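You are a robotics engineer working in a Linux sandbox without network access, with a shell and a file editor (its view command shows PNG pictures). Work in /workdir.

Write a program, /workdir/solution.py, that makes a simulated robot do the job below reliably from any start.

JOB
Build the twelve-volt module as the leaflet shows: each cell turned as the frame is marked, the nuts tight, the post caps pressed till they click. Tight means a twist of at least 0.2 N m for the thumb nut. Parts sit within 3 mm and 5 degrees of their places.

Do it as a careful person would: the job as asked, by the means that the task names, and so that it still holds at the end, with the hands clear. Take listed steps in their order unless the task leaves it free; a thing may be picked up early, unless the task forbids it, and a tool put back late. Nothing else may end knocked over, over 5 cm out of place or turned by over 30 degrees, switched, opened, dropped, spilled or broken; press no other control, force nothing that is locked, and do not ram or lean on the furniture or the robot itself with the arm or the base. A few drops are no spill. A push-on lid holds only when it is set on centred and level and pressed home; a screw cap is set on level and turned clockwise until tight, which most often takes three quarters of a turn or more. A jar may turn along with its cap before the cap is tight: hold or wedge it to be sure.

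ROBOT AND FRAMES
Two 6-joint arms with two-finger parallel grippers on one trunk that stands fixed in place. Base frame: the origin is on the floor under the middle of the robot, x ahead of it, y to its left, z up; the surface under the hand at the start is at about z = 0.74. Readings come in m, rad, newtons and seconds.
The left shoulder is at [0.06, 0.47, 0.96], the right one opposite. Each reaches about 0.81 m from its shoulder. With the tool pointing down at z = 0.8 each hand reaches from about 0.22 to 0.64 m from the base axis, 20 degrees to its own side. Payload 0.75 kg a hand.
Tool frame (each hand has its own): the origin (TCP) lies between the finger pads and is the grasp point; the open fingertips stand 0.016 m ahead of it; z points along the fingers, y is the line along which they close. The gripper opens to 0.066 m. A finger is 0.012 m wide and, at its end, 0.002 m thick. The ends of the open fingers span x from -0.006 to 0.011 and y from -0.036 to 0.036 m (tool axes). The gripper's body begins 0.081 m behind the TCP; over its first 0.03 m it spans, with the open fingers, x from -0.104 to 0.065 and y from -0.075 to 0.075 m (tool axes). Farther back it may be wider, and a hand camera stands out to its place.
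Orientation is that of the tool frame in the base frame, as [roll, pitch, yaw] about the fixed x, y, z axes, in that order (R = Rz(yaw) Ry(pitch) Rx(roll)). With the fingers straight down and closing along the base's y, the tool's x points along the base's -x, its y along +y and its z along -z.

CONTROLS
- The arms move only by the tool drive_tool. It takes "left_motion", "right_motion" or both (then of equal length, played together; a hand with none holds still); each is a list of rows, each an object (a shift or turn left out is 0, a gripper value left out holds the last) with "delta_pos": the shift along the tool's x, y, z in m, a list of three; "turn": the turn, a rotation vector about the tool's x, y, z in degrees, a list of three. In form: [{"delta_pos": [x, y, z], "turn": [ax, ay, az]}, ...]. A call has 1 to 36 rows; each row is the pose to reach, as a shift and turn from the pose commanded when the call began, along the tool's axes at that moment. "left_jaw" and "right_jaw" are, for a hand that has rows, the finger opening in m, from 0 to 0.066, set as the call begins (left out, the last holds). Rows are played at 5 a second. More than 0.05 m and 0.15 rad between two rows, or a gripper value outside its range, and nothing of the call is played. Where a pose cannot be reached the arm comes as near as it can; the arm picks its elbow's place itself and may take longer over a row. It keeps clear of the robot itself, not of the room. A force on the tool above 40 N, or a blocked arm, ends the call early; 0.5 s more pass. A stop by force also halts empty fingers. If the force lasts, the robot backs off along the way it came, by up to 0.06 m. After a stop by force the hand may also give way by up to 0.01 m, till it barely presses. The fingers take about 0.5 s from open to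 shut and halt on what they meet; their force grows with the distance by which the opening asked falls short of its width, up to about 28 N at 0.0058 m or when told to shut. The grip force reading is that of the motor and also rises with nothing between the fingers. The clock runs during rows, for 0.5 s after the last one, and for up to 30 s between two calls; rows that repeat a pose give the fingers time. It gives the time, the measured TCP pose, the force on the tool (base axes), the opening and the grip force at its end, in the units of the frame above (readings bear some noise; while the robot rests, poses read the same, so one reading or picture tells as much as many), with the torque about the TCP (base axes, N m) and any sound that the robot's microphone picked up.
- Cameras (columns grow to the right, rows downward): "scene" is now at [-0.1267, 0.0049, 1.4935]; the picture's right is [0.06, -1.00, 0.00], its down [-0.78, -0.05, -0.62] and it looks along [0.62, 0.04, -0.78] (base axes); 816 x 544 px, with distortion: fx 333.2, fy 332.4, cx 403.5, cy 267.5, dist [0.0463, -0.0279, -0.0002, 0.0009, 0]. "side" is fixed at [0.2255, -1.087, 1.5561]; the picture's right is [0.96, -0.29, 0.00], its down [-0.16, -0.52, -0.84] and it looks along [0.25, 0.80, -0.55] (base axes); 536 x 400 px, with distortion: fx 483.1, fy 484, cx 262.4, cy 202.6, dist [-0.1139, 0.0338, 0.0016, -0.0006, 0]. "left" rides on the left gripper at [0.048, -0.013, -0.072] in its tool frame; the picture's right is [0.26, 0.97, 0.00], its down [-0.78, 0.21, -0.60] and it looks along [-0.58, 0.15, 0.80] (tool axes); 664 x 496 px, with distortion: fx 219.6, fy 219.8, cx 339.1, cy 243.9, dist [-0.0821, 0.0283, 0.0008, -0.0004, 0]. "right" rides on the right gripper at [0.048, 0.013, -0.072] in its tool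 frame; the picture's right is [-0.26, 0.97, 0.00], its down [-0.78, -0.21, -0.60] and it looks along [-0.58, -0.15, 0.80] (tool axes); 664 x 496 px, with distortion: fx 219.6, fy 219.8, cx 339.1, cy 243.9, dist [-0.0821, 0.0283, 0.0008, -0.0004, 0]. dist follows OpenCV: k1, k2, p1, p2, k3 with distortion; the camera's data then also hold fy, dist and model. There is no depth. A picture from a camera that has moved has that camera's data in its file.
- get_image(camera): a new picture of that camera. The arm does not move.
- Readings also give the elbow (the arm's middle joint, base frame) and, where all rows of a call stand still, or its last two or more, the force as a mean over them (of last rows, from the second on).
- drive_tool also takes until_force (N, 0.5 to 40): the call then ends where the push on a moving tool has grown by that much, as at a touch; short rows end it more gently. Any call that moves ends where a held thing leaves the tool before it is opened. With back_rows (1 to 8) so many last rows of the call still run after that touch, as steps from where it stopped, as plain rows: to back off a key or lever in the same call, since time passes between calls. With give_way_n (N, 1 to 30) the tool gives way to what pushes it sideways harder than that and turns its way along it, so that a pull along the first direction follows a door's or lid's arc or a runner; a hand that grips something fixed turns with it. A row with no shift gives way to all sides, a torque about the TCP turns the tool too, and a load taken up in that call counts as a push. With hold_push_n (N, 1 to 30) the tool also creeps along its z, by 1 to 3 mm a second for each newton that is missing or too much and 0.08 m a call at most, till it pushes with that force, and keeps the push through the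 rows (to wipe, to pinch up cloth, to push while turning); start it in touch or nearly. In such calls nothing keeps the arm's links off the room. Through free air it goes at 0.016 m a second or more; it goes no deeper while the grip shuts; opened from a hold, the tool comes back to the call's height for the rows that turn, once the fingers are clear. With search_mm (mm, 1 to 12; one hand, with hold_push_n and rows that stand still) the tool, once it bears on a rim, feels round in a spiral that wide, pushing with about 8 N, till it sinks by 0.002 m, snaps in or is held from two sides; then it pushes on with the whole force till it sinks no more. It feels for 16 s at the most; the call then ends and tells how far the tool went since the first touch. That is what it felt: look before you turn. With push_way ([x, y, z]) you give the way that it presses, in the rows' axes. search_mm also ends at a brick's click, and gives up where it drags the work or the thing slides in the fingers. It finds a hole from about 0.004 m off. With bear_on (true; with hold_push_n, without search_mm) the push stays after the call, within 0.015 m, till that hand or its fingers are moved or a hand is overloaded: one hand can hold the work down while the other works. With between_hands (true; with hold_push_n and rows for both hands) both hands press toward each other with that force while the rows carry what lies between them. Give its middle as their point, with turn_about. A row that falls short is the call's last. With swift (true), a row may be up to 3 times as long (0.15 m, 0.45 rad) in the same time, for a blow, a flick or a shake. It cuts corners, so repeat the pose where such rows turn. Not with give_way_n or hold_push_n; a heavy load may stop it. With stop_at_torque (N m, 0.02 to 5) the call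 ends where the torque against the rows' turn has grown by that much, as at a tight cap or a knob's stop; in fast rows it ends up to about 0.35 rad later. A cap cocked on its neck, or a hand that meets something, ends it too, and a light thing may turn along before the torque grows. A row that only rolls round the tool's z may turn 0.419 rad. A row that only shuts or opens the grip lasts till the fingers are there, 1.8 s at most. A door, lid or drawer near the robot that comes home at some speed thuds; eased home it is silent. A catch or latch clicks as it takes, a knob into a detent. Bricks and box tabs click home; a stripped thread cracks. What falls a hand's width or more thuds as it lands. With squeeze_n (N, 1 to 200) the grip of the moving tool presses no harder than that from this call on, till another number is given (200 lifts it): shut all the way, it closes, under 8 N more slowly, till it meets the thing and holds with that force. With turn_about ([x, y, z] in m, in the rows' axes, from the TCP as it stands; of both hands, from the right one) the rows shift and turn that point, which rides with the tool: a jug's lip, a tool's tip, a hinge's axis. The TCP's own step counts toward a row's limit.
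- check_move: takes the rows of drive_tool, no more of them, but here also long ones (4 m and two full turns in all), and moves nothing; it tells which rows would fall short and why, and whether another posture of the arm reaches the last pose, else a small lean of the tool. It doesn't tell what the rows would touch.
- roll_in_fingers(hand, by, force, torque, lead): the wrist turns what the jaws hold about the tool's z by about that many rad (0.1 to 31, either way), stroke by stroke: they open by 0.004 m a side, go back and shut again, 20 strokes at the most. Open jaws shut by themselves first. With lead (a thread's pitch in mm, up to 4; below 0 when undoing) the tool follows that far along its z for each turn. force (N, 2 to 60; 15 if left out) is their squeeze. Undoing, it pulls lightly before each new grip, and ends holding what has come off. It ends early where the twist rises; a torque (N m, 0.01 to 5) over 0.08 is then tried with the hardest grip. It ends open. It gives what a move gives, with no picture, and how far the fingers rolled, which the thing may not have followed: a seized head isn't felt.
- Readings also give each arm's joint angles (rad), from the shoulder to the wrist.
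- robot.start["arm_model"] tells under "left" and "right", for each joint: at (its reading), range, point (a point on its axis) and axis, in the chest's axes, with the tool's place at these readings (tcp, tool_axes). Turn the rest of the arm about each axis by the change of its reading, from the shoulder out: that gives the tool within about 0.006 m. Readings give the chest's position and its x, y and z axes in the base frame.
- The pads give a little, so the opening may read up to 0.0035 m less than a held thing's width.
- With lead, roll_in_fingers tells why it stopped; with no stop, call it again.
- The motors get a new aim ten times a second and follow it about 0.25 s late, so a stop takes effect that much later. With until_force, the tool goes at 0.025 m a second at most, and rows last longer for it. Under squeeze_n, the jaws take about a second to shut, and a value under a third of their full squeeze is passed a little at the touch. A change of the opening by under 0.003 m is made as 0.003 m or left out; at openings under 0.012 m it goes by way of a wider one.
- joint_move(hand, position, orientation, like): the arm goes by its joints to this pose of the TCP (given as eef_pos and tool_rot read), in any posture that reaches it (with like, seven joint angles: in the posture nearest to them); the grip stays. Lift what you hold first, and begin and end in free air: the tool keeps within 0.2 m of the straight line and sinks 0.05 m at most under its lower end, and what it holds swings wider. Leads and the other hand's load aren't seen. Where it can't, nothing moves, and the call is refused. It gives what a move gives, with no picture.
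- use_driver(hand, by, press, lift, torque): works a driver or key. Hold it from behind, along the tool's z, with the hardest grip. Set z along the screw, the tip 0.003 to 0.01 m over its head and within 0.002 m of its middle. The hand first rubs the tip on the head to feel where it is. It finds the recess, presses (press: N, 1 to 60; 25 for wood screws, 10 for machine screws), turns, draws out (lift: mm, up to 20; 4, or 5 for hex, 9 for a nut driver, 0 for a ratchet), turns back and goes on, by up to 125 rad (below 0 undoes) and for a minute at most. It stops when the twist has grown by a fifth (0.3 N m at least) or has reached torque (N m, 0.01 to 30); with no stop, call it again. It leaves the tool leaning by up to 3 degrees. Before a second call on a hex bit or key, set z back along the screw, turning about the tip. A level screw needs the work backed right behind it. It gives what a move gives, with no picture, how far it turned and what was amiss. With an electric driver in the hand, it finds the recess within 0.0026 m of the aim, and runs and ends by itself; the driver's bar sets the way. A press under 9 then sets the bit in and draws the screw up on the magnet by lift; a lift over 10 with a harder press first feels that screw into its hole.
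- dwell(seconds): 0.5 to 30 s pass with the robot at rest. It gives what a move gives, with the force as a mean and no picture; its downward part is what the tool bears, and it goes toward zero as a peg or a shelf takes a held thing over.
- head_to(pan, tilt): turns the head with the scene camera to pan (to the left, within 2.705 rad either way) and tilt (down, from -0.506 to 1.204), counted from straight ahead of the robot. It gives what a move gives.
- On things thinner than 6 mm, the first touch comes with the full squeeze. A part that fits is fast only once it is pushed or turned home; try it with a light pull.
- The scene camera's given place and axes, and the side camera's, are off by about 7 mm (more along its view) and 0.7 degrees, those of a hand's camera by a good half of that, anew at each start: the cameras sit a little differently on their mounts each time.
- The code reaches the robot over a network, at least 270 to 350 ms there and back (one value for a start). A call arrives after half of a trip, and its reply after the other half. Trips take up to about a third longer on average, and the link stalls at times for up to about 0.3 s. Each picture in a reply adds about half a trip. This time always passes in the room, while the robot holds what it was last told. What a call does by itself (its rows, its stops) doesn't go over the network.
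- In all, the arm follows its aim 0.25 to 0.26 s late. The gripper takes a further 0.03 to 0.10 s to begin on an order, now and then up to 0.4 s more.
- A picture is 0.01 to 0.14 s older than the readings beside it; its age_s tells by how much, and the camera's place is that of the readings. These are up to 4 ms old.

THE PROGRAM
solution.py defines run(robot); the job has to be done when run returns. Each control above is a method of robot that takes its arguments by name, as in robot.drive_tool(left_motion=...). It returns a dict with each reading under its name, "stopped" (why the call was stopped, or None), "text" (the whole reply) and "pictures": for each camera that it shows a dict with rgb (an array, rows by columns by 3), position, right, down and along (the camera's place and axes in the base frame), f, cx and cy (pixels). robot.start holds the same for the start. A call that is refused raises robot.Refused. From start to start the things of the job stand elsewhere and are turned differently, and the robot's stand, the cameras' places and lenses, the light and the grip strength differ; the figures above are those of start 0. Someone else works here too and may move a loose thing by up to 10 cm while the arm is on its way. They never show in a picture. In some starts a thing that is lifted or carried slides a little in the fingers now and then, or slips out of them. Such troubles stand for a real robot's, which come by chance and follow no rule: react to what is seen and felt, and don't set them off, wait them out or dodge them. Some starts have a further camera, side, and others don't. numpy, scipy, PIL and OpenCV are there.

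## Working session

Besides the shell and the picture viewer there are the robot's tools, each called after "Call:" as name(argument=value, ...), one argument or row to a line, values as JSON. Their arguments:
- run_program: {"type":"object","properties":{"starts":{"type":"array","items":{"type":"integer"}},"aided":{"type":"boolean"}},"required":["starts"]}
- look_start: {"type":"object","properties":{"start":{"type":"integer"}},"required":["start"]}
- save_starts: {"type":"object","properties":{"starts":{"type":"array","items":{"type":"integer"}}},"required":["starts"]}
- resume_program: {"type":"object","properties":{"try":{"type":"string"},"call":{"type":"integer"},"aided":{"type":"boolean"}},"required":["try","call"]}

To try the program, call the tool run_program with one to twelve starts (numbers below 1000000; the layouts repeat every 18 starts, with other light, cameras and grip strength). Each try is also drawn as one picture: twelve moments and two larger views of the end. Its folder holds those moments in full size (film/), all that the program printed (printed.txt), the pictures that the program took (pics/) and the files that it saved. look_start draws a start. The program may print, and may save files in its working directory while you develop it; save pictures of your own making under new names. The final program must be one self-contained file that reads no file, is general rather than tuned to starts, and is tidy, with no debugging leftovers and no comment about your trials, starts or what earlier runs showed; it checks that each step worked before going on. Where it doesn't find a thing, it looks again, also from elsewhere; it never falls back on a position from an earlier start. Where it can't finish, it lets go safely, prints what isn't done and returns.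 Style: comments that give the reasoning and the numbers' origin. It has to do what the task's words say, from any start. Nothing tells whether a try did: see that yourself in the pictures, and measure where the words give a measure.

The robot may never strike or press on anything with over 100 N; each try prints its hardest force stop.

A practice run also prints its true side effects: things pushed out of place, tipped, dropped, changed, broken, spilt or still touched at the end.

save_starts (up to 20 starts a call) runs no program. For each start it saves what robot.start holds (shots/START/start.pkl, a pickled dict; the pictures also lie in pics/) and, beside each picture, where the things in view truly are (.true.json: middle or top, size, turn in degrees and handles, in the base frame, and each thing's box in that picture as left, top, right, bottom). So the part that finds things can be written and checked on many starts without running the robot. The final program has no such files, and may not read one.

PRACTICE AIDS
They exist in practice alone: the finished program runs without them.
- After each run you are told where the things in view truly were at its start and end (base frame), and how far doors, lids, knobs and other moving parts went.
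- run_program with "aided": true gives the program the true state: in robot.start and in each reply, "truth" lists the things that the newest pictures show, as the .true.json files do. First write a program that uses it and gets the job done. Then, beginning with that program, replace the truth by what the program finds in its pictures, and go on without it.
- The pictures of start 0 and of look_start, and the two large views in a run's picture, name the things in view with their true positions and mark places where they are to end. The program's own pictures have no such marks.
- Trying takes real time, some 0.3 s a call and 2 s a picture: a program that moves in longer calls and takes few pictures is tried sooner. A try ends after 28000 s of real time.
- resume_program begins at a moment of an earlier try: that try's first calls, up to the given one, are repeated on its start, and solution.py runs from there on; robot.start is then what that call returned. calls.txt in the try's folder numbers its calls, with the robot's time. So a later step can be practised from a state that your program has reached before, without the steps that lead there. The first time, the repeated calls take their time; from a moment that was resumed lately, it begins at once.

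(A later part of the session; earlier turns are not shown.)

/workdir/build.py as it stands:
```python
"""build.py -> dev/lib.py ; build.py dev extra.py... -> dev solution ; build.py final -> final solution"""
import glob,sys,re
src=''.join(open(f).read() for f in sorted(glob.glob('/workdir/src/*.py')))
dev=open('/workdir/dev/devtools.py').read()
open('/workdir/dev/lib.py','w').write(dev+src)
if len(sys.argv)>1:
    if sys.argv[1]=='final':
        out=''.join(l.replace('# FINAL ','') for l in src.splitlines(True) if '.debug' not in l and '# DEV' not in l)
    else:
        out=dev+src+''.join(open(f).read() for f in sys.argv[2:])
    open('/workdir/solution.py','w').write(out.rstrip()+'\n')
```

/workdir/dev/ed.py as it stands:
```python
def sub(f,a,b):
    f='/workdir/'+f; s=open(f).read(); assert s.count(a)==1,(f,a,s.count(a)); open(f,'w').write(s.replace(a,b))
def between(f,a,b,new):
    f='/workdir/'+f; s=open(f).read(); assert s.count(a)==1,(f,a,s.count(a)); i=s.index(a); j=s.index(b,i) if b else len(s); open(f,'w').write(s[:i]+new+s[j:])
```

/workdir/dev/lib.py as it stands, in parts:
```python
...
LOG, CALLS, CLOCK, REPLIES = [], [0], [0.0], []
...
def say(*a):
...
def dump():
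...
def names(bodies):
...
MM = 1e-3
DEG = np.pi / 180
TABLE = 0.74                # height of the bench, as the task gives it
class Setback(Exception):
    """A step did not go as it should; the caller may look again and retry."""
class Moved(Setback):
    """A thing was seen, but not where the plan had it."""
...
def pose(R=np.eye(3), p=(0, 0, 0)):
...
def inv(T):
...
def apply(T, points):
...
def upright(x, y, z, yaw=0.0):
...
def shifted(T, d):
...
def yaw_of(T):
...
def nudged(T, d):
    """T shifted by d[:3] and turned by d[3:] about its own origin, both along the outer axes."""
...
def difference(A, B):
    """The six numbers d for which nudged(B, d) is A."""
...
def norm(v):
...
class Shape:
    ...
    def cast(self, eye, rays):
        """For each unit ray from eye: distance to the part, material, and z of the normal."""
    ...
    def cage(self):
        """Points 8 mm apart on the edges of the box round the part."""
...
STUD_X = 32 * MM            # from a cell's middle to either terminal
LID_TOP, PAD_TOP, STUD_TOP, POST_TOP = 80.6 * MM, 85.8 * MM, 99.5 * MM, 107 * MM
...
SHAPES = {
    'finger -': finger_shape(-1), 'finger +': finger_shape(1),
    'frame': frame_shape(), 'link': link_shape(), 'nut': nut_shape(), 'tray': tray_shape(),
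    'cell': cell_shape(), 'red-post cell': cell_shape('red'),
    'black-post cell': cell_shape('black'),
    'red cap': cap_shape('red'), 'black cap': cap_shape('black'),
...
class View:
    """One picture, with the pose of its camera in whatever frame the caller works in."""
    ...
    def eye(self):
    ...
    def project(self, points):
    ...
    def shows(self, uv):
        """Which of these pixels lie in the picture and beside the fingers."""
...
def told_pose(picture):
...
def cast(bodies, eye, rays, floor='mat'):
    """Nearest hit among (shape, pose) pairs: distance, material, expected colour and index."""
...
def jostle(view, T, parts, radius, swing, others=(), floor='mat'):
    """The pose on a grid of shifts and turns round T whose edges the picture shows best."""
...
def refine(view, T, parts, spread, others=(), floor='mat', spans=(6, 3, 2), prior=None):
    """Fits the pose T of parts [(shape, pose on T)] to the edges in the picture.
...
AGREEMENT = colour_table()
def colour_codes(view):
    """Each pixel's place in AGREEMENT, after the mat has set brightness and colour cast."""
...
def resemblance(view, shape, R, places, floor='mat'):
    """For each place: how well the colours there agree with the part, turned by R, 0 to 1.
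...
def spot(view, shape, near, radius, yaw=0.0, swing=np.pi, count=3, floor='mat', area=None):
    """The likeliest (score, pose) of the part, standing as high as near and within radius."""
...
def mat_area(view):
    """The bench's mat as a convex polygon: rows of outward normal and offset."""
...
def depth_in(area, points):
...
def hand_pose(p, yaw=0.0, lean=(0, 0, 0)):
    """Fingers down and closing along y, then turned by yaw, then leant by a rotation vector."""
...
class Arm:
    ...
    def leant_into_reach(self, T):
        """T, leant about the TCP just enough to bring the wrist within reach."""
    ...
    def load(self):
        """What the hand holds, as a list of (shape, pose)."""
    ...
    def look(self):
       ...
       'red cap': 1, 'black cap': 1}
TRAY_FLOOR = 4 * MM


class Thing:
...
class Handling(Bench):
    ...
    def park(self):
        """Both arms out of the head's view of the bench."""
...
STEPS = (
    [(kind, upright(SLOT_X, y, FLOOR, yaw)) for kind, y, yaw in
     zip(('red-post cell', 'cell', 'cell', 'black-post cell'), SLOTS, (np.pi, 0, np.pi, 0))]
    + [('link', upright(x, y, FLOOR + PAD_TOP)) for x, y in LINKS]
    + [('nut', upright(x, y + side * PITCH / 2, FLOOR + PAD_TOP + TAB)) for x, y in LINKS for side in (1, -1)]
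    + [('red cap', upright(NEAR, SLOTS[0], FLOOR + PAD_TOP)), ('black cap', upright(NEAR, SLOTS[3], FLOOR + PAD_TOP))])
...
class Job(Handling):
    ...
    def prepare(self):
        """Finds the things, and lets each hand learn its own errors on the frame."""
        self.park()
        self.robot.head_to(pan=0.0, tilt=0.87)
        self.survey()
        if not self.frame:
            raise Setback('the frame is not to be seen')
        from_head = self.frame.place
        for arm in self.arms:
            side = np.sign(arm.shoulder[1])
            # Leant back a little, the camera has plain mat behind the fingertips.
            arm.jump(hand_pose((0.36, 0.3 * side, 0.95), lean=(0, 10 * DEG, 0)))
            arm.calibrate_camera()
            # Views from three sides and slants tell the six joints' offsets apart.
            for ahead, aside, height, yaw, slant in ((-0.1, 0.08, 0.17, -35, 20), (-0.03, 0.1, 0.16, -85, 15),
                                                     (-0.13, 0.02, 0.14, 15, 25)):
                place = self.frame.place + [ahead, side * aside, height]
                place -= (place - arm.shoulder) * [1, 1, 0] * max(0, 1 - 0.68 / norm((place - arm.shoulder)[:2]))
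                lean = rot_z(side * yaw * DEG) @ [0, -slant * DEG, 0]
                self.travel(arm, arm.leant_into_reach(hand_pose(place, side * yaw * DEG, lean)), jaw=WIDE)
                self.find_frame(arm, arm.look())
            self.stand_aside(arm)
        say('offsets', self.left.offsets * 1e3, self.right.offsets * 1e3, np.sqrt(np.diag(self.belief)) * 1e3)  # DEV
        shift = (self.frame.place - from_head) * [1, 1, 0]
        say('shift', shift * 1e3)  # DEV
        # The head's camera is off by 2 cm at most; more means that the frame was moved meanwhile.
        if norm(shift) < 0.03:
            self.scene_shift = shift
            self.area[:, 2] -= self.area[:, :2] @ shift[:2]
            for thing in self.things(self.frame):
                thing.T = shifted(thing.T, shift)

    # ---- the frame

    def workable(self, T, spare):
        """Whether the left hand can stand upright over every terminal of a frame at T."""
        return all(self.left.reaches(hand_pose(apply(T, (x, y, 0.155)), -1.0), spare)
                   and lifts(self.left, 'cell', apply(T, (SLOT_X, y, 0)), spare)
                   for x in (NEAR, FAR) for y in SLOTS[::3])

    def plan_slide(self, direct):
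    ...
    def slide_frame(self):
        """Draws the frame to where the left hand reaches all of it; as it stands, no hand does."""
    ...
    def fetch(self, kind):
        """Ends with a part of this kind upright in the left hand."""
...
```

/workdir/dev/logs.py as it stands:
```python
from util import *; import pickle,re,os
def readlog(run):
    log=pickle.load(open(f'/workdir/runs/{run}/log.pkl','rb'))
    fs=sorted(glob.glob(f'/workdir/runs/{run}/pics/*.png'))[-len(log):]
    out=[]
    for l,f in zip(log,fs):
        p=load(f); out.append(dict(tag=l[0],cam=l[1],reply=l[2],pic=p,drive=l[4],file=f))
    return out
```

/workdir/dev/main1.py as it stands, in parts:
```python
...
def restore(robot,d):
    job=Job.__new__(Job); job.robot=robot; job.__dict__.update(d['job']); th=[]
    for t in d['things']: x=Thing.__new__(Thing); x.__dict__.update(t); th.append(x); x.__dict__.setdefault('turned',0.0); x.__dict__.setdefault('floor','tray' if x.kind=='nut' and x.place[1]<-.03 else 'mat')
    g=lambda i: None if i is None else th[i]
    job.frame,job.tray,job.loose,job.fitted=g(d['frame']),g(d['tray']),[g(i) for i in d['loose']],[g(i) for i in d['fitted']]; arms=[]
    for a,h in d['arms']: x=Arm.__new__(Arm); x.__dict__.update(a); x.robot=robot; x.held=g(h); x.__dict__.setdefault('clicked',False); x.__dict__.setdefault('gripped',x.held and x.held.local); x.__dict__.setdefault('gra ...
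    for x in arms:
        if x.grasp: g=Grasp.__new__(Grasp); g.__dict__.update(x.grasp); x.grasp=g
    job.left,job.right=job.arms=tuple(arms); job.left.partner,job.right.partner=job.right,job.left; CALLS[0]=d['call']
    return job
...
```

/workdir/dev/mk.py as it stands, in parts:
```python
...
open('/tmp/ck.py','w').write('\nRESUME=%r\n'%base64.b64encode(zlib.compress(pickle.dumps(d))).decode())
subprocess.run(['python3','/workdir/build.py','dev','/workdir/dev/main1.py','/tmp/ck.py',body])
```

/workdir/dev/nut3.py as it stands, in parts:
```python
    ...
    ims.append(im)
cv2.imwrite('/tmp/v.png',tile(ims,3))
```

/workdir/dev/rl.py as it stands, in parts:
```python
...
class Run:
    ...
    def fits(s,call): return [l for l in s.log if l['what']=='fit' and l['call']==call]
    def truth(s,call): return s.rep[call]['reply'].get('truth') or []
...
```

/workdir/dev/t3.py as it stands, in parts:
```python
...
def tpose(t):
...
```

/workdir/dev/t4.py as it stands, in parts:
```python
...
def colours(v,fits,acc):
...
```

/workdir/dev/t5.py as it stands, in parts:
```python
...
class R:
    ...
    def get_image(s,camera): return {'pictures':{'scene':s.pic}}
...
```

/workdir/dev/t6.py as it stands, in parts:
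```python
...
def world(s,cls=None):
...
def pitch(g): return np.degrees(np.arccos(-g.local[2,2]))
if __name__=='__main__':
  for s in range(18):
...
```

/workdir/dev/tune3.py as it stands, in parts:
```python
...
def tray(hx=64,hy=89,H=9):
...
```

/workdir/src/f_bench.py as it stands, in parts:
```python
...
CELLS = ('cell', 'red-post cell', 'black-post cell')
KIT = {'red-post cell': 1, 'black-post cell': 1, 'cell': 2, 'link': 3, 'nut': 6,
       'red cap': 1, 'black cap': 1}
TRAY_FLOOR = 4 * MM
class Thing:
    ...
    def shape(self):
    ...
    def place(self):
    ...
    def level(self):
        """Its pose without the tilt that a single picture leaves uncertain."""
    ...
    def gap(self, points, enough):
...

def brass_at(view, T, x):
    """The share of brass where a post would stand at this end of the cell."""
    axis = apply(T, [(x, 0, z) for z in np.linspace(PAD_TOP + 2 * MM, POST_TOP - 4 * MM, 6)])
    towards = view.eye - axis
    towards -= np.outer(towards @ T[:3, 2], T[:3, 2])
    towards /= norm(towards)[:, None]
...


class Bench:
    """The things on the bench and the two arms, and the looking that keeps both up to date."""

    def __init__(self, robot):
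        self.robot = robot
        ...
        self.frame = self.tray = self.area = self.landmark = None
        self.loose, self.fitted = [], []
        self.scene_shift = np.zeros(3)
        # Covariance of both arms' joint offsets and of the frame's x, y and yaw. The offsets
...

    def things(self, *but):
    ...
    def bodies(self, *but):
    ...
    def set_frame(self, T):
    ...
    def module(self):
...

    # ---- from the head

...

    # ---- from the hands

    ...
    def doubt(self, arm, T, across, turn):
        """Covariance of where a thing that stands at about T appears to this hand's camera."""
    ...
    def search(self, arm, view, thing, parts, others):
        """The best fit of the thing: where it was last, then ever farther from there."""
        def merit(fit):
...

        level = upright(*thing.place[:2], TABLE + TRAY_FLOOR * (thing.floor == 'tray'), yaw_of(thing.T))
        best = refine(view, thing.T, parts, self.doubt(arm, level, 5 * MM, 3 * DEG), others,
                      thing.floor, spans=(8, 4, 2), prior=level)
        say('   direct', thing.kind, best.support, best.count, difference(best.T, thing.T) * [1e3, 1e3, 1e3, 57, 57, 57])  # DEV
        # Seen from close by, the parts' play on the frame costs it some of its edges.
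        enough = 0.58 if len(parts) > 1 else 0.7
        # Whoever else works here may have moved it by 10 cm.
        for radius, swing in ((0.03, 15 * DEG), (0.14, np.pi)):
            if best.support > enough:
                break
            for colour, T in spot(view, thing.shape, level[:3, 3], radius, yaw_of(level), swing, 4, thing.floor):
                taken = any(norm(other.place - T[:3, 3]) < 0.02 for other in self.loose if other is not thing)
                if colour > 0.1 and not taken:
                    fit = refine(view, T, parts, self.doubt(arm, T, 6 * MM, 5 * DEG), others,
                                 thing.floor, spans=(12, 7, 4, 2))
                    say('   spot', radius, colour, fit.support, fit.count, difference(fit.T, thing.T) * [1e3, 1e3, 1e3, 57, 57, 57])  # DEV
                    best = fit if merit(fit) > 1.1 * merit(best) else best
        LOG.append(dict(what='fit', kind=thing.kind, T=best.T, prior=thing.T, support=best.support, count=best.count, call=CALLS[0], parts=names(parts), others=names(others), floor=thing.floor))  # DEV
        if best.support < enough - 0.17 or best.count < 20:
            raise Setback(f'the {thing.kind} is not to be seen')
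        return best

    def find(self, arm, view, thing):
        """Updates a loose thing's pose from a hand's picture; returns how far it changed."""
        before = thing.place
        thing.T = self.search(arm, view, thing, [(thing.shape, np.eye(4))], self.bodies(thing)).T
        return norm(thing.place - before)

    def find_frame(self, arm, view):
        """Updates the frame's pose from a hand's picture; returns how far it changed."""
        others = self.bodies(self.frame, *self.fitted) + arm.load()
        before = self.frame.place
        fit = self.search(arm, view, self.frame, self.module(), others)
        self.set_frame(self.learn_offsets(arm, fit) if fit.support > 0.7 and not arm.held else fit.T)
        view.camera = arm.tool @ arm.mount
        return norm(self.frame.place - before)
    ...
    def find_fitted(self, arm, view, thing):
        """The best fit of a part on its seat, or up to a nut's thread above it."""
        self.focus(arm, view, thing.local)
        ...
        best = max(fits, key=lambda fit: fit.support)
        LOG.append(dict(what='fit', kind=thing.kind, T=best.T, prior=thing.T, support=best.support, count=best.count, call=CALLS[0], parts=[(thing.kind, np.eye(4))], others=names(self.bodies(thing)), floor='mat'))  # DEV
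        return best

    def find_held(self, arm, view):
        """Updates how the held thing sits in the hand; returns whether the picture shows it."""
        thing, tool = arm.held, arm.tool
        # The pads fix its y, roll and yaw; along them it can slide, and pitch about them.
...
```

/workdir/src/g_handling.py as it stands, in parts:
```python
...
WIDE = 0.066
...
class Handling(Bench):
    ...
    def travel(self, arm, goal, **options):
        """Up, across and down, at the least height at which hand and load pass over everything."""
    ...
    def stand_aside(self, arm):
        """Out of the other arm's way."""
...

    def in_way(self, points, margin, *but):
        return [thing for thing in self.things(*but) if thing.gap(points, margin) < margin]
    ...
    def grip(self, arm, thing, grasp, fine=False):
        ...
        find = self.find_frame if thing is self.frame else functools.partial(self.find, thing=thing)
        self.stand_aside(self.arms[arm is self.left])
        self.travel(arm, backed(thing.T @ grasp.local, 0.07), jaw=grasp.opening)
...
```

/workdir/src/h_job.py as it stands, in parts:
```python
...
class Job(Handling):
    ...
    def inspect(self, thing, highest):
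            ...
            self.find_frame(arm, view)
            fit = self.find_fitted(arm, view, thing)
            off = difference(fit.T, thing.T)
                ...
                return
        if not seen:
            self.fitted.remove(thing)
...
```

```bash
cd /workdir/dev; python3 - <<'E'
from ed import *
F='src/f_bench.py'
between(F,"def brass_at(view, T, x):","class Bench:",'''def kind_of_cell(view, T):
    """The kind whose colours agree best with the picture where either post would stand."""
    points = [(x + 5.5 * MM * np.cos(a), 5.5 * MM * np.sin(a), z) for x in (-STUD_X, STUD_X)
              for a in np.arange(8) * 45 * DEG for z in np.linspace(PAD_TOP + 2 * MM, POST_TOP - 2 * MM, 5)]
    uv = view.project(apply(T, points))
    u, v = np.int32(np.round(uv[view.shows(uv)])).T
    rays, seen = view.rays(np.c_[u, v]), colour_codes(view)[v, u]
    return max(CELLS, key=lambda kind: AGREEMENT[cast([(SHAPES[kind], T)], view.eye, rays)[1], seen].sum())


''')
between(F,"    # ---- from the head","    # ---- from the hands",'''    def stock(self, kind):
        return [thing for thing in self.loose if thing.kind == kind]

    # ---- all that a picture shows

    def gather(self, view, kind, count, near=np.array([0.5, 0, TABLE]), radius=0.7, floor='mat'):
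        """Up to count things of this kind, in places that nothing known takes up."""
        spotted = spot(view, SHAPES[kind], near, radius, count=2 * count + 2, floor=floor,
                       area=self.area) if count > 0 else []
        parts, found = self.module() if kind == 'frame' else None, []
        for score, thing in sorted((rate(view, kind, T, floor, parts) for _, T in spotted), key=lambda pair: -pair[0]):
            core = apply(thing.T, 0.7 * thing.shape.cage + 0.15 * (thing.shape.low + thing.shape.high))
            free = kind == 'frame' or all(other.gap(core, MM) > 0 for other in found + self.things())
            say('   seen', thing.kind, score, thing.place * 1e3, free)  # DEV
            if score > 0.25 and free and len(found) < count:
                found.append(thing)
        return found

    def take_stock(self, view):
        """Adds those of the missing parts that the picture shows to the loose ones."""
        known = [thing.kind for thing in self.fitted + self.loose + [arm.held for arm in self.arms if arm.held]]
        due = {kind: count - known.count(kind) for kind, count in KIT.items()}
        for cell in self.gather(view, 'cell', sum(due[kind] for kind in CELLS)):
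            self.loose.append(Thing(kind_of_cell(view, cell.T), cell.T))
        for kind in ('link', 'red cap', 'black cap'):
            self.loose += self.gather(view, kind, due[kind])
        nuts = self.gather(view, 'nut', due['nut'], self.tray.place + [0, 0, TRAY_FLOOR], 0.09, 'tray') if self.tray else []
        self.loose += nuts
        self.loose += self.gather(view, 'nut', due['nut'] - len(nuts))

    def survey(self):
        """Finds the frame, the tray and all loose parts anew, in a picture from the head."""
        picture = self.robot.get_image(camera='scene')['pictures']['scene']
        view = View(picture, shifted(told_pose(picture), self.scene_shift))
        LOG.append(dict(what='scene', camera=view.camera, call=CALLS[0]))  # DEV
        self.area, self.tray, self.loose = mat_area(view), None, []
        for frame in self.gather(view, 'frame', 1):
            self.frame = self.frame or frame
            self.set_frame(frame.T)
        self.tray = next(iter(self.gather(view, 'tray', 1)), None)
        self.take_stock(view)
        # What a hand has found to be absent is a shadow or a stain that fools the head.
        self.loose = [thing for thing in self.loose
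                      if not any(ghost.shape is thing.shape and norm(ghost.place - thing.place) < 0.02 for ghost in self.ghosts)]
        say('NOTE survey', {kind: len(self.stock(kind)) for kind in KIT if self.stock(kind)})  # DEV

''')
sub(F,"""        self.loose, self.fitted = [], []
""","""        self.loose, self.fitted, self.ghosts = [], [], []
""")
between(F,"        level = upright(*thing.place[:2], TABLE + TRAY_FLOOR","    def find_frame(self",'''        level = upright(*thing.place[:2], TABLE + TRAY_FLOOR * (thing.floor == 'tray'), yaw_of(thing.T))
        best = refine(view, thing.T, parts, self.doubt(arm, level, 5 * MM, 3 * DEG), others,
                      thing.floor, spans=(8, 4, 2), prior=level)
        say('   direct', thing.kind, best.support, best.count, difference(best.T, thing.T) * [1e3, 1e3, 1e3, 57, 57, 57])  # DEV
        # Seen from close by, the parts' play on the frame costs it some of its edges.
        enough = 0.58 if len(parts) > 1 else 0.7
        # Whoever else works here may have moved it by 10 cm.
        for radius, swing in ((0.03, 15 * DEG), (0.14, np.pi)):
            if best.support > enough:
                break
            starts = [T for colour, T in spot(view, thing.shape, level[:3, 3], radius, yaw_of(level), swing, 4, thing.floor)
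                      if colour > 0.1 and all(norm(other.place - T[:3, 3]) > 0.02 for other in self.loose if other is not thing)]
            if thing.kind in CELLS:
                starts = [jostle(view, T, parts, 14 * MM, 12 * DEG, others) for T in [level] + starts]
            for T in starts:
                fit = refine(view, T, parts, self.doubt(arm, T, 6 * MM, 5 * DEG), others, thing.floor, spans=(12, 7, 4, 2))
                say('   spot', radius, merit(fit), fit.support, fit.count, difference(fit.T, thing.T) * [1e3, 1e3, 1e3, 57, 57, 57])  # DEV
                best = fit if merit(fit) > 1.1 * merit(best) else best
        LOG.append(dict(what='fit', kind=thing.kind, T=best.T, prior=thing.T, support=best.support, count=best.count, call=CALLS[0], parts=names(parts), others=names(others), floor=thing.floor))  # DEV
        if best.support < enough - 0.17 or best.count < 20:
            self.ghosts.append(thing)
            raise Setback(f'the {thing.kind} is not to be seen')
        return best

    def find(self, arm, view, thing):
        """Updates a loose thing's pose from a hand's picture; returns how far it changed."""
        before, taken_for = thing.place, thing.kind
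        thing.T = self.search(arm, view, thing, [(thing.shape, np.eye(4))], self.bodies(thing)).T
        if thing.kind in CELLS:
            thing.kind = kind_of_cell(view, thing.T)
        if thing.kind != taken_for:
            raise Moved(f'the {taken_for} turns out to be a {thing.kind}')
        return norm(thing.place - before)

''')
sub(F,'''        """The best fit of a part on its seat, or up to a nut's thread above it."""''','''        """The pose of a part on its seat or up to a nut's thread above it; None if it isn't there."""''')
sub(F,"""others=names(self.bodies(thing)), floor='mat'))  # DEV
        return best
""","""others=names(self.bodies(thing)), floor='mat'))  # DEV
        colour = resemblance(view, thing.shape, best.T[:3, :3], best.T[None, :3, 3], None)[0]
        say('   inspect', thing.kind, best.support, best.count, difference(best.T, thing.T) * [1e3, 1e3, 1e3, 57, 57, 57], colour)  # DEV
        # An empty seat has edges too, but not the part's colours.
        return best.T if best.support > 0.55 and best.support * colour > 0.2 else None
""")
H='src/h_job.py'
between(H,"            fit = self.find_fitted(arm, view, thing)","        if not seen:","""            T = self.find_fitted(arm, view, thing)
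            if T is not None:
                off, seen = difference(T, thing.T), True
                # The task's limits: 3 mm and 5 degrees.
                if off[2] < highest and norm(off[:2]) < 3 * MM and norm(off[3:]) < 5 * DEG:
                    return
""")
E
cd ..; python3 build.py; cd dev; cat > t8.py <<'E'
"""replay Bench.search on logged looks"""
from rl import *; import lib,sys,time
def replay(n,c):
    r=Run(n); v=r.view(c); f=r.fits(c)[0]; l=r.looks[c]
    b=Bench(FakeRobot); b.belief*=.05; arm=b.left if l['arm']=='left' else b.right; arm.angles=l['q']
    t=Thing(f['kind'],f['prior'],f['floor']); t0=time.time()
    try: fit=b.search(arm,v,t,[(SHAPES[k],T) for k,T in f['parts']],[(SHAPES[k],T) for k,T in f['others']]); print('->',fit.support,fit.T[:3,3]*1e3,yaw_of(fit.T)/DEG,'%.1fs'%(time.time()-t0))
    except Setback as e: print(e)
for a in sys.argv[1:]:
    n,c=a.split(':'); replay(n,int(c))
E
python3 t8.py 023_start3:82 023_start3:84
```

```text
[  0    0.0]    direct red-post cell 0.362 130 [-5.7 -5.1  1.   0.3  0.4 -1.9]
[  0    0.0]    spot 0.030 0.575 0.864 140 [-2.4 -6.5 -0.3 -0.5 -0.2 -0.9]
[  0    0.0]    spot 0.030 0.570 0.857 140 [-2.3 -6.5 -0.3 -0.5 -0.2 -0.9]
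[  0    0.0]    spot 0.030 0.575 0.864 140 [-2.4 -6.5 -0.3 -0.5 -0.2 -0.9]
-> 0.8642857142857143 [686.7 114.6 739.7] -171.45132229149303 0.3s
[  0    0.0]    direct red-post cell 0.393 183 [-0.8  1.8  0.8  0.4 -0.2 -1.7]
[  0    0.0]    spot 0.030 0.141 0.388 183 [-0.9  1.7  0.9  0.3 -0.2 -1.8]
[  0    0.0]    spot 0.030 0.141 0.388 183 [-0.9  1.7  0.9  0.3 -0.2 -1.8]
[  0    0.0]    spot 0.030 0.051 0.191 199 [18.6  4.5 -0.9  0.7  0.3 -0.6]
[  0    0.0]    spot 0.140 0.141 0.388 183 [-0.9  1.7  0.9  0.3 -0.2 -1.8]
[  0    0.0]    spot 0.140 0.789 0.939 179 [  64.6    9.9   -0.3    1.1   -2.1 -176.6]
[  0    0.0]    spot 0.140 0.789 0.939 179 [  64.6    9.9   -0.3    1.1   -2.1 -176.6]
[  0    0.0]    spot 0.140 0.084 0.195 154 [135.3 -11.3   0.7   2.    0.1 -57. ]
[  0    0.0]    spot 0.140 0.086 0.205 146 [ 79.3 -11.3  -1.6   0.3   1.5 102.4]
-> 0.9385474860335196 [688.  115.5 739.6] -171.10002990029554 1.2s
```

```bash
cd /workdir/dev; python3 - <<'E'
from ed import *
F='src/f_bench.py'; G='src/g_handling.py'
sub(F,"self.ghosts.append(thing)","self.ghosts.append((thing.kind, thing.place))")
sub(F,"if not any(ghost.shape is thing.shape and norm(ghost.place - thing.place) < 0.02 for ghost in self.ghosts)]","if not any(kind == thing.kind and norm(place - thing.place) < 0.02 for kind, place in self.ghosts)]")
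sub(G,"    def in_way(self, points, margin, *but):",'''    def look_for(self, kind):
        """Looks over the bench with the hands' cameras, unless a loose thing of this kind is known."""
        for y, yaw in ((0.3, 0), (-0.3, 0), (0.1, -30), (-0.1, 30), (0.5, 10), (-0.5, -10)):
            if not self.stock(kind):
                arm, station = self.arms[y < 0], hand_pose((0.36, y, 0.97), yaw * DEG)
                self.stand_aside(arm.partner)
                self.travel(arm, station, jaw=WIDE)
                view = arm.look()
                # From the head, one kind of cell may have been taken for another.
                for cell in [thing for thing in self.loose if thing.kind in CELLS]:
                    score, seen = rate(view, 'cell', cell.level, 'mat')
                    if score > 0.4:
                        cell.T, cell.kind = seen.T, kind_of_cell(view, seen.T)
                self.take_stock(view)
                say('NOTE looked for', kind, {kind: len(self.stock(kind)) for kind in KIT if self.stock(kind)})  # DEV
        if not self.stock(kind):
            raise Setback(f'no {kind} is to be seen')

    def in_way(self, points, margin, *but):''')
sub(G,"self.stand_aside(self.arms[arm is self.left])","self.stand_aside(arm.partner)")
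E
cd ..; python3 build.py; cd dev; cat > t9.py <<'E'
"""take_stock on the hand views of prepare, and survey on head views"""
from rl import *; import lib,sys,time
from t3 import tpose,truth
lib.say=lambda *a: None
for s in sys.argv[2:]:
    n=f'{sys.argv[1]}_start{s}'; r=Run(n); T=[Thing(*tpose(t)) for t in truth(int(s)%18)]; head=[c for c,l in r.looks.items() if l['what']=='scene'][0]
    area=mat_area(r.view(head)); out=''
    for c in [head]+[c for c in r.looks if c<32 and r.fits(c)]:
        v=r.view(c); b=Bench(FakeRobot); b.area=area; b.frame=[t for t in T if t.kind=='frame'][0]; t0=time.time()
        b.tray=next(iter(b.gather(v,'tray',1)),None); b.take_stock(v); good=0; bad=[]
        for t in b.loose:
            d=min(norm((t.place-u.place)[:2]) for u in T if u.kind==t.kind)
            if d<.025: good+=1
            else: bad.append('%s(%d,%d)'%(t.kind,*t.place[:2]*100))
        out+=' | %d: %d %s %.0fs'%(c,good,' '.join(bad),time.time()-t0)
    print(s,out,flush=True)
E
python3 t9.py 023 1 2 4 5 6 7 8 9 10 11 12
```

```text
1  | 4: 15  4s | 12: 5  4s | 14: 10  3s | 16: 2 cell(56,20) nut(89,14) 3s | 25: 5 link(65,-24) link(74,-40) nut(56,-17) nut(57,-23) nut(57,-28) 3s | 27: 3  3s | 29: 7 nut(90,-55) 3s
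2  | 4: 15  3s | 12: 5 cell(72,21) 4s | 14: 7 cell(65,11) nut(39,-67) 3s | 16: 6 cell(66,15) 3s | 26: 8  3s | 28: 7  4s | 30: 5  3s
4  | 4: 15  3s | 12: 5 nut(70,-6) 3s | 14: 12  3s | 16: 3 nut(86,3) nut(68,3) 3s | 25: 8 cell(68,23) 3s | 27: 5  3s | 29: 4 black cap(99,-16) 3s
5  | 4: 15  3s | 12: 3 cell(56,39) link(42,-19) nut(80,14) 4s | 14: 1 cell(53,32) link(65,-20) link(64,-11) link(42,-15) nut(57,-12) nut(52,-12) 4s | 16: 2 cell(47,48) nut(89,25) 2s | 25: 2 cell(49,46) nut(76,18) nut(76,11) nut(76,22) 3s | 27: 4  4s | 29: 4 cell(62,50) nut(57,-46) 3s
6  | 4: 15  3s | 12: 2 link(67,-27) 3s | 14: 8 nut(34,-62) nut(44,-62) nut(37,-62) nut(41,-62) 4s | 16: 3  3s | 25: 3 link(72,-33) nut(83,-5) nut(75,0) 3s | 27: 3 nut(34,1) 3s | 29: 3 cell(60,15) nut(64,0) 3s
7  | 4: 13 link(70,-34) link(64,-32) 3s | 12: 1 cell(71,31) link(43,-27) black cap(39,1) nut(45,-19) 3s | 14: 10 cell(68,19) 3s | 16: 3 black cap(99,1) nut(75,43) 2s | 25: 9 link(70,-33) 3s | 27: 6  3s | 29: 6 nut(39,-57) nut(42,-57) 2s
8  | 4: 15  3s | 12: 4 nut(74,-10) 3s | 14: 9 nut(45,-39) nut(44,-34) 3s | 16: 5 cell(45,25) cell(66,17) link(66,-51) nut(79,-19) nut(83,-13) 2s | 26: 6 cell(62,14) nut(86,-19) 3s | 28: 4  3s | 30: 2 black cap(94,-23) 2s
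9  | 4: 6 cell(56,30) red-post cell(63,13) cell(59,23) black-post cell(71,39) link(64,-44) link(75,-45) link(70,-38) nut(54,-35) nut(54,-30) 3s | 12: 4 nut(51,-20) nut(51,-25) nut(46,-20) 3s | 14: 2 link(67,-38) link(61,-44) link(72,-46) nut(52,-35) nut(46,-35) nut(40,-63) nut(69,-65) 3s | 16: 2 cell(61,14) 2s | 26: 5 link(76,-43) 3s | 28: 5 black cap(90,-16) 3s | 30: 7  2s
10  | 4: 15  3s | 12: 2 cell(67,17) cell(64,7) link(65,-29) link(43,-36) nut(87,0) 2s | 14: 7 red-post cell(43,-27) link(71,-51) link(70,-36) nut(61,-40) 4s | 16: 11  3s | 26: 6 cell(68,16) link(66,-35) link(65,-47) nut(53,-32) nut(59,-28) nut(53,-37) 3s | 28: 7  3s | 30: 6 nut(38,-67) 2s
11  | 4: 15  3s | 12: 3 link(79,20) red cap(76,19) 3s | 14: 11  3s | 16: 6  2s | 26: 6 red-post cell(66,8) 3s | 28: 4  3s | 30: 4 black cap(99,-21) nut(67,-7) nut(43,-67) 2s
12  | 4: 15  3s | 12: 3 nut(82,1) nut(62,-15) 3s | 14: 11  3s | 16: 5 link(74,41) nut(87,14) 2s | 25: 4 link(74,-30) link(93,-9) nut(82,9) nut(78,16) nut(54,-24) 3s | 27: 6 cell(52,47) nut(75,17) 3s | 29: 7  3s
```

```bash
cd /workdir/dev; grep -h "] shift" ../runs/023*/say.txt | cut -c14- | tr '\n' ' '; cat > t10.py <<'E'
"""head calibration on the frame: shift against 6-dof"""
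from rl import *; import lib,sys,time
from t3 import tpose,truth
lib.say=lambda *a: None
def stock(v,F):
    b=Bench(FakeRobot); b.area=mat_area(v); b.frame=Thing('frame',F); b.tray=next(iter(b.gather(v,'tray',1)),None); b.take_stock(v); return b
def errs(b,T,d=0): return np.array([min(norm((t.place+d-u.place)[:2]) for u in T if u.kind==t.kind) for t in b.loose])*1e3
for s in sys.argv[2:]:
    n=f'{sys.argv[1]}_start{s}'; r=Run(n); T=[Thing(*tpose(t)) for t in truth(int(s)%18)]; head=[c for c,l in r.looks.items() if l['what']=='scene'][0]
    v=r.view(head); F=[t for t in T if t.kind=='frame'][0].T
    b=Bench(FakeRobot); b.area=mat_area(v); seen=b.gather(v,'frame',1)[0]; e1=errs(stock(v,seen.T),T,(F-seen.T)[:3,3]*[1,1,0])
    J=np.eye(6); J[:3,3:]=np.cross(np.eye(3),F[:3,3]-v.eye).T
    fit=refine(v,seen.T,b.module(),J@np.diag(np.repeat([7*MM,.7*DEG],3)**2)@J.T,spans=(3,2,2),prior=F)
    v.camera=F@inv(fit.T)@v.camera; e2=errs(stock(v,F),T)
    print(s,(F-seen.T)[:2,3]*1e3,'shift',len(e1),np.percentile(e1,[50,80,100]),'6dof %.2f'%fit.support,len(e2),np.percentile(e2,[50,80,100]),flush=True)
E
python3 t10.py 023 1 2 3 4 5 6 7 8 9 10 11 12
```

```text
shift [-2.5   2.94  0.  ] shift [  0.86 -11.28   0.  ] shift [-5.25  7.26  0.  ] shift [15.13 -4.3   0.  ] shift [4.84 9.78 0.  ] shift [-10.17   2.4    0.  ] shift [ 5.8  -7.23  0.  ] shift [-0.56 10.59  0.  ] shift [-7.88  8.37  0.  ] shift [-12.85  -1.98   0.  ] shift [ 2.48 -9.96  0.  ] shift [-16.65  17.29  -0.  ] 1 [-5.6  1.3] shift 15 [3.1 4.1 7.6] 6dof 1.00 15 [1.6 2.  2.4]
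2 [6.5 9.9] shift 15 [1.7 3.8 8.3] 6dof 1.00 15 [0.7 2.1 3.9]
3 [-12.4   3.5] shift 15 [2.9 4.  6.5] 6dof 0.99 15 [2.1 2.6 2.7]
4 [ 7.7 -8.7] shift 15 [1.5 2.3 2.8] 6dof 0.99 15 [2.3 2.7 3.6]
5 [-1.2  6.6] shift 15 [0.7 1.5 3.3] 6dof 0.91 15 [1.4 1.9 2.6]
6 [-8.7  7.4] shift 15 [2.3 3.8 4.9] 6dof 0.99 15 [2.5 4.1 4.9]
7 [-17.    4.3] shift 15 [ 4.4  5.7 10.1] 6dof 0.99 15 [2.1 2.4 3. ]
8 [-0.6 -9.3] shift 15 [4.2 5.6 6.7] 6dof 0.99 15 [2.9 3.8 4.6]
9 [-16.5  21.2] shift 15 [3.3 4.4 8.2] 6dof 0.98 15 [1.7 2.1 3. ]
10 [-1.3 -6. ] shift 15 [1.6 2.9 3.9] 6dof 1.00 15 [1.2 1.5 1.9]
11 [-9.9  8.6] shift 15 [3.6 4.8 6.2] 6dof 0.99 15 [1.4 2.1 2.5]
12 [16.2 -6.4] shift 15 [4.1 5.7 8.8] 6dof 0.99 15 [1.  1.8 2.5]
```

```bash
cd /workdir/dev; python3 - <<'E'
from ed import *
F='src/f_bench.py'; G='src/g_handling.py'; H='src/h_job.py'
between(F,"    def gather(self, view","    # ---- from the hands",'''    def gather(self, view, kind, count, near=MIDDLE, radius=0.7, floor='mat'):
        """Up to count things of this kind round near, in places that nothing known takes up."""
        near = np.r_[near[:2], TABLE + TRAY_FLOOR * (floor == 'tray')]
        spotted = spot(view, SHAPES[kind], near, radius, count=2 * count + 2, floor=floor,
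                       area=self.area) if count > 0 else []
        parts, found = self.module() if kind == 'frame' else None, []
        for score, thing in sorted((rate(view, kind, T, floor, parts) for _, T in spotted), key=lambda pair: -pair[0]):
            thing.kind = kind_of_cell(view, thing.T) if kind == 'cell' else kind
            core = apply(thing.T, 0.7 * thing.shape.cage + 0.15 * (thing.shape.low + thing.shape.high))
            free = all(other.gap(core, MM) > 0 for other in found + self.things())
            ghost = any(what == thing.kind and norm(place - thing.place) < 0.02 for what, place in self.ghosts)
            say('   seen', thing.kind, score, thing.place * 1e3, free, ghost)  # DEV
            if score > 0.25 and (kind == 'frame' or free and not ghost) and len(found) < count:
                found.append(thing)
        return found

    def take_stock(self, view, kind, near=MIDDLE, radius=0.7):
        """Adds those missing parts of this kind that the picture shows to the loose ones."""
        kinds = CELLS if kind in CELLS else (kind,)

        def missing():
            known = self.fitted + self.loose + [arm.held for arm in self.arms if arm.held]
            return sum(KIT[each] for each in kinds) - sum(thing.kind in kinds for thing in known)

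        if kind == 'nut' and self.tray:
            self.loose += self.gather(view, kind, missing(), self.tray.place, 0.09, 'tray')
        self.loose += self.gather(view, kinds[0], missing(), near, radius)

    # ---- from the head

    def head_view(self):
        picture = self.robot.get_image(camera='scene')['pictures']['scene']
        view = View(picture, self.head_error @ told_pose(picture))
        LOG.append(dict(what='scene', camera=view.camera, call=CALLS[0]))  # DEV
        return view

    def survey(self):
        """Finds the frame, the tray and all loose parts anew."""
        view = self.head_view()
        self.area, self.tray, self.loose = mat_area(view), None, []
        for frame in self.gather(view, 'frame', 1):
            self.frame = self.frame or frame
            self.set_frame(frame.T)
        self.tray = next(iter(self.gather(view, 'tray', 1)), None)
        for kind in ('cell', 'link', 'red cap', 'black cap', 'nut'):
            self.take_stock(view, kind)
        if len(self.loose + self.fitted) != 15: say('NOTE survey', {kind: len(self.stock(kind)) for kind in KIT if self.stock(kind)})  # DEV

    def calibrate_head(self):
        """Sets the head's camera right by the frame, which the hands have placed much better."""
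        view, known = self.head_view(), upright(*self.frame.place[:2], TABLE, yaw_of(self.frame.T))
        sway = np.eye(6)
        sway[:3, 3:] = np.cross(np.eye(3), known[:3, 3] - view.eye).T
        # The task gives the camera's errors: some 7 mm and 0.7 degrees, or 5 cm at worst on the bench.
        doubt = sway @ np.diag(np.repeat([7 * MM, 0.7 * DEG], 3) ** 2) @ sway.T
        for seen in self.gather(view, 'frame', 1, known[:3, 3], 0.05):
            fit = refine(view, seen.T, self.module(), doubt, spans=(3, 2, 2), prior=known)
            say('head', fit.support, difference(known, fit.T) * [1e3, 1e3, 1e3, 57, 57, 57])  # DEV
            if fit.support > 0.6 and norm(difference(known, fit.T)[3:]) < 4 * DEG:
                self.head_error = known @ inv(fit.T) @ self.head_error
                return
        raise Setback('the head does not see the frame where the hands did')

''')
sub(F,"""        self.loose, self.fitted, self.ghosts = [], [], []
        self.scene_shift = np.zeros(3)
""","""        self.loose, self.fitted = [], []
        self.ghosts = []        # (kind, place) of what was sighted from afar, but not from close by
        self.head_error = np.eye(4)
""")
sub(F,"TRAY_FLOOR = 4 * MM\n","TRAY_FLOOR = 4 * MM\nMIDDLE = np.array([0.5, 0, TABLE])\n")
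between(G,"    def look_for(self, kind):","    def in_way(",'''    def look_for(self, kind):
        """Looks over the bench with the hands' cameras, unless a loose thing of this kind is known."""
        for x, y in itertools.product((0.33, 0.48), (0.15, -0.15, 0.42, -0.42)):
            if self.stock(kind):
                return
            arm = self.right if y < 0 else self.left
            self.stand_aside(arm.partner)
            self.travel(arm, arm.leant_into_reach(hand_pose((x, y, 0.96))), jaw=WIDE)
            # Farther from the middle of its view, the leaflet's drawings pass for parts.
            view, middle, radius = arm.look(), np.array([x + 0.08, y, TABLE]), 0.2
            # From the head, one kind of cell may have been taken for another.
            for cell in [thing for thing in self.loose if thing.kind in CELLS and norm(thing.place - middle) < radius]:
                score, seen = rate(view, 'cell', cell.level, 'mat')
                if score > 0.4:
                    cell.T, cell.kind = seen.T, kind_of_cell(view, seen.T)
            self.take_stock(view, kind, middle, radius)
            say('NOTE looked for', kind, {kind: len(self.stock(kind)) for kind in KIT if self.stock(kind)})  # DEV
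        if not self.stock(kind):
            self.ghosts = []
            raise Setback(f'no {kind} is to be seen')

''')
sub(H,"        from_head = self.frame.place\n","")
between(H,"        shift = (self.frame.place - from_head)","    # ---- the frame","""        self.park()
        self.calibrate_head()
        self.survey()

""")
sub('dev/main1.py',"job.__dict__.update(d['job']); th=[]","job.__dict__.update(d['job']); th=[]; job.__dict__.setdefault('ghosts',[]); job.__dict__.setdefault('head_error',pose(p=d['job'].get('scene_shift',np.zeros(3)))); job.__dict__.setdefault('done',len(d['fitted']))")
E
cat > t7.py <<'E'
"""planning dry run: t7.py [seed...]; seeds >= 100 are made-up layouts"""
from t6 import *
import lib,sys
out=[]
lib.say=lambda *a: None
rng=np.random.default_rng(0)
def noisy(T,mm,deg=1): return nudged(T,np.r_[rng.normal(0,mm*1e-3,2),0,0,0,rng.normal(0,deg*DEG)])
class Dry(Job):
    def take(s,arm,thing,grasp,fine=False): s.loose.remove(thing); arm.held=thing; arm.grasp=grasp; thing.local=inv(grasp.local); out.append('%s%d:%s'%(arm.name[0],pitch(grasp)+.5,thing.kind[:5]))
    def set_down(s,arm,spot): t=arm.held; arm.held=None; t.T=noisy(spot,1.5); s.loose.append(t); out[-1]+='>(%d,%d)'%tuple(spot[:2,3]*100+.5)
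    def draw(s,arm,thing,grasp,way): out.append('%s%d:%s(%d,%d)~(%d,%d)'%(arm.name[0],pitch(grasp)+.5,thing.kind[:5],*thing.place[:2]*100+.5,*way[-1][:2,3]*100+.5)); thing.T=noisy(way[-1],2.5)
    def drag(s,arm,grasp,way): s.set_frame(noisy(way[-1],5,2.5)); out.append('DRAG%s%d(%d,%d)'%(arm.name[0],pitch(grasp)+.5,*way[-1][:2,3]*100+.5))
    def look_for(s,kind): pass
def shuffle(b,moved):
    """cells and caps anew, as the real layouts have them; one thing moved by up to 10 cm"""
    F=b.frame.place
    def put(t,f):
        for _ in range(300):
            T=f(); cage=apply(T,t.shape.cage)
            if not b.in_way(cage,.025,t) and depth_in(b.area,cage).min()>.01 and cage[:,0].max()<(.72 if abs(T[1,3]-F[1])<.22 else .8): t.T=T; return
    if moved>=1:
        cells=[t for t in b.loose if t.kind in CELLS]
        for t in cells: t.old=t.T; t.T=upright(2,2,TABLE)
        for t in cells:
            put(t,lambda: upright(rng.uniform(.46,.74),t.old[1,3]+rng.uniform(-.04,.04),TABLE,np.pi*(abs(yaw_of(t.old))>1.5)+rng.uniform(-36,36)*DEG))
            if t.place[0]>1: t.T=t.old
    if moved>=2:
        t=rng.choice(b.things(b.tray)); a=rng.uniform(0,7); T0=t.T
        def f(): a=rng.uniform(0,2*np.pi); return nudged(T0,np.r_[rng.uniform(.03,.1)*np.array([np.cos(a),np.sin(a)]),0,0,0,rng.uniform(-.3,.3)])
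        put(t,f); out.append('[%s moved]'%t.kind)
if __name__=='__main__':
  for s in map(int,sys.argv[1:]) if sys.argv[1:] else range(18):
    rng=np.random.default_rng(s); b=world(s%100%18,Dry); t0=time.time(); out.clear(); shuffle(b,s//100); start=[(t.kind[:5],*(t.place[:2]*100).round().astype(int).tolist(),int(yaw_of(t.T)/DEG)) for t in b.things() if t.kind in CELLS+('frame',)]
    try:
        for kind,seat in STEPS:
            b.slide_frame(); b.fetch(kind); t=b.left.held; b.left.held=None; t.local=seat; t.T=b.frame.T@seat; b.fitted.append(t); out[-1]='|' if kind in CELLS else ''
    except Setback as e: out.append('FAIL '+str(e)+' '+str(start)); pickle.dump([(t.kind,t.T) for t in b.things()],open(f'/tmp/fail{s}.pkl','wb'))
    if os.environ.get('Q') and 'FAIL' not in out[-1]: print(s,'ok %.0fs'%(time.time()-t0),end='; ',flush=True); continue
    print('\n'*bool(os.environ.get('Q')),s,'%.1fs'%(time.time()-t0),' '.join(o for o in out if o and not('nut' in o or 'link' in o) or 'FAIL' in o),flush=True)
E
cd ..; python3 build.py; cd dev; (python3 t7.py $(seq 0 8) > /tmp/a.txt & python3 t7.py $(seq 9 17) > /tmp/b.txt; wait); cat /tmp/a.txt /tmp/b.txt
```

```text
 0 41.3s l0:red c>(34,36) l0:black>(34,42) DRAGl30(41,17) l0:cell(57,28)~(54,30) l0:cell>(46,38) l0:cell>(58,44) l25:red-p(66,21)~(56,32) | | | l25:black(72,41)~(58,40) |
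 1 11.6s l0:red c>(32,36) l10:black>(36,32) DRAGl45(41,16) l0:red-p(56,21)~(52,22) | l0:cell(58,31)~(56,32) | l0:cell(62,37)~(56,38) | |
 2 76.7s l0:cell(49,13)~(46,14) l0:cell>(32,26) l0:cell>(54,32) l15:red c>(32,36) l35:black>(36,40) l40:red-p(64,12)~(50,18) l0:red-p>(44,38) l40:black(74,22)~(52,22) FAIL neither hand gets at the black-post cell [('frame', 56, -9, -10), ('red-p', 64, 12, -167), ('cell', 49, 13, -36), ('cell', 53, 22, -173), ('black', 74, 22, 178)]
 3 20.4s l0:cell>(54,28) l0:red c>(34,36) l0:black>(34,42) DRAGl20(41,16) l10:cell(64,35)~(58,40) l0:cell>(44,44) l50:red-p(68,12)~(56,32) | | | l0:black(62,48)~(58,48) |
 4 76.4s l0:red c>(32,36) l0:black>(36,40) DRAGl20(54,7) DRAGl20(41,17) l0:cell(58,30)~(56,32) l20:red-p(67,23)~(54,26) | | l30:cell(74,35)~(56,36) | l15:black(70,42)~(58,42) |
 5 7.9s l0:red c>(32,36) l0:black>(36,40) DRAGl10(42,17) | | l0:cell(65,47)~(58,44) | |
 6 34.5s l30:red-p(62,14)~(48,16) l0:red-p>(32,16) l0:cell>(44,40) l0:red c>(32,36) l0:black>(28,32) DRAGl25(52,2) DRAGl35(45,21) | | l0:black(59,34)~(56,38) l0:black>(52,44) l10:cell(64,27)~(56,36) | |
 7 69.9s l0:cell>(46,36) l0:red c>(34,36) l10:black>(34,42) DRAGl25(44,17) l0:cell>(44,38) l25:red-p(67,21)~(54,30) | | l0:black>(56,42) l20:cell(69,30)~(56,32) | |
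 8 55.0s l0:red-p(47,10)~(44,12) l0:red-p>(28,12) l0:black>(50,32) l10:red c>(32,36) l10:black>(28,32) DRAGr0(42,-1) DRAGl15(39,16) | l10:cell(61,23)~(52,22) | l25:cell(65,15)~(52,22) | |
 9 63.6s l30:red c>(34,36) l0:black>(34,42) DRAGr45(41,8) DRAGl0(41,16) l0:cell(58,25)~(54,26) l0:cell>(50,38) l15:red-p(61,15)~(52,22) | | | l20:black(70,41)~(58,42) |
 10 25.7s l0:cell>(50,32) l35:red c>(32,36) l15:black>(36,40) l45:red-p(63,6)~(48,16) l0:red-p>(46,42) DRAGr15(51,-3) DRAGl40(39,17) | | l20:cell(65,17)~(54,28) | |
 11 69.9s l0:cell(51,17)~(50,18) l0:cell>(50,34) l0:black>(58,40) l15:red c>(34,36) l0:black>(34,30) DRAGr30(44,2) DRAGl0(42,17) l0:cell>(44,40) l15:cell(65,27)~(56,32) FAIL neither hand gets at the red-post cell [('frame', 57, -8, -13), ('red-p', 67, 11, 160), ('cell', 51, 16, 10), ('cell', 65, 27, -159), ('black', 51, 27, -176)]
 12 19.0s l0:red c>(32,36) l0:black>(36,32) DRAGl30(41,16) l0:red-p(55,22)~(54,26) | | l25:cell(68,28)~(56,32) | |
 13 33.1s l10:red-p(61,25)~(54,26) l0:red-p>(50,38) l0:black>(34,36) l0:red c>(34,42) DRAGl30(44,18) | l0:cell(59,32)~(56,32) | l10:cell(67,43)~(58,44) | |
 14 27.1s l0:red c>(34,36) l10:black>(34,42) DRAGl35(41,16) l0:cell(59,27)~(54,28) l0:cell>(48,34) l20:red-p(62,18)~(54,26) | | l0:cell(61,35)~(56,34) | l10:black(65,48)~(58,48) |
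 15 23.6s l0:red c>(32,36) l0:black>(36,32) DRAGl20(52,4) DRAGl25(42,17) l0:cell(60,27)~(56,32) l0:cell>(48,40) l10:red-p(60,21)~(56,32) | | l0:cell(60,38)~(58,40) | |
 16 26.8s l0:red-p>(50,34) l0:red c>(32,36) l10:black>(36,32) DRAGl30(54,6) DRAGl20(42,16) | l0:cell(63,38)~(58,40) | l10:cell(61,27)~(56,32) | l0:black(64,48)~(58,48) |
 17 45.9s l0:cell>(46,36) l0:red c>(32,36) r0:black>(32,-1) l0:black>(32,42) DRAGr45(39,9) DRAGl0(38,16) l35:red-p(66,16)~(52,22) | | | l10:black(66,31)~(56,32) |
```

```bash
cd /workdir/dev; cat > map.py <<'E'
"""map.py seed... : top view of the states saved by t7"""
from t6 import *
import sys
ims=[]
for s in map(int,sys.argv[1:]):
    b=world(s%100%18); im=np.full((440,520,3),255,np.uint8)
    P=lambda p: np.int32(np.c_[(0.7-p[...,1].ravel())*600,(0.85-p[...,0].ravel())*600])
    g=np.array(list(itertools.product(np.arange(.1,.85,.002),np.arange(-.2,.7,.002)))); 
    for m,c in((depth_in(b.area,g)>0,(200,240,200)),((depth_in(b.area,g)>0)&(norm(g-[.06,.47])<.545),(160,220,160))):
        k=P(g[m]); k=k[(k[:,0]<520)&(k[:,1]<440)&(k>=0).all(1)]; im[k[:,1],k[:,0]]=c
    for kind,T in pickle.load(open(f'/tmp/fail{s}.pkl','rb')):
        sh=SHAPES[kind]; c=apply(T,[(x,y,0) for x,y in((sh.low[0],sh.low[1]),(sh.high[0],sh.low[1]),(sh.high[0],sh.high[1]),(sh.low[0],sh.high[1]))])
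        cv2.fillPoly(im,[P(c)],(0,0,220) if 'red' in kind else (0,0,0) if 'black' in kind else (200,100,0) if kind=='cell' else (160,160,160))
    cv2.putText(im,str(s),(5,25),0,.8,(0,0,0),2); ims.append(cv2.resize(im,None,fx=.75,fy=.75,interpolation=cv2.INTER_AREA))
while len(ims)%3: ims.append(ims[0]*0+255)
cv2.imwrite('/tmp/v.png',np.vstack([np.hstack(ims[i:i+3]) for i in range(0,len(ims),3)]))
E
python3 map.py 2 11
```

```text
(no output)
```

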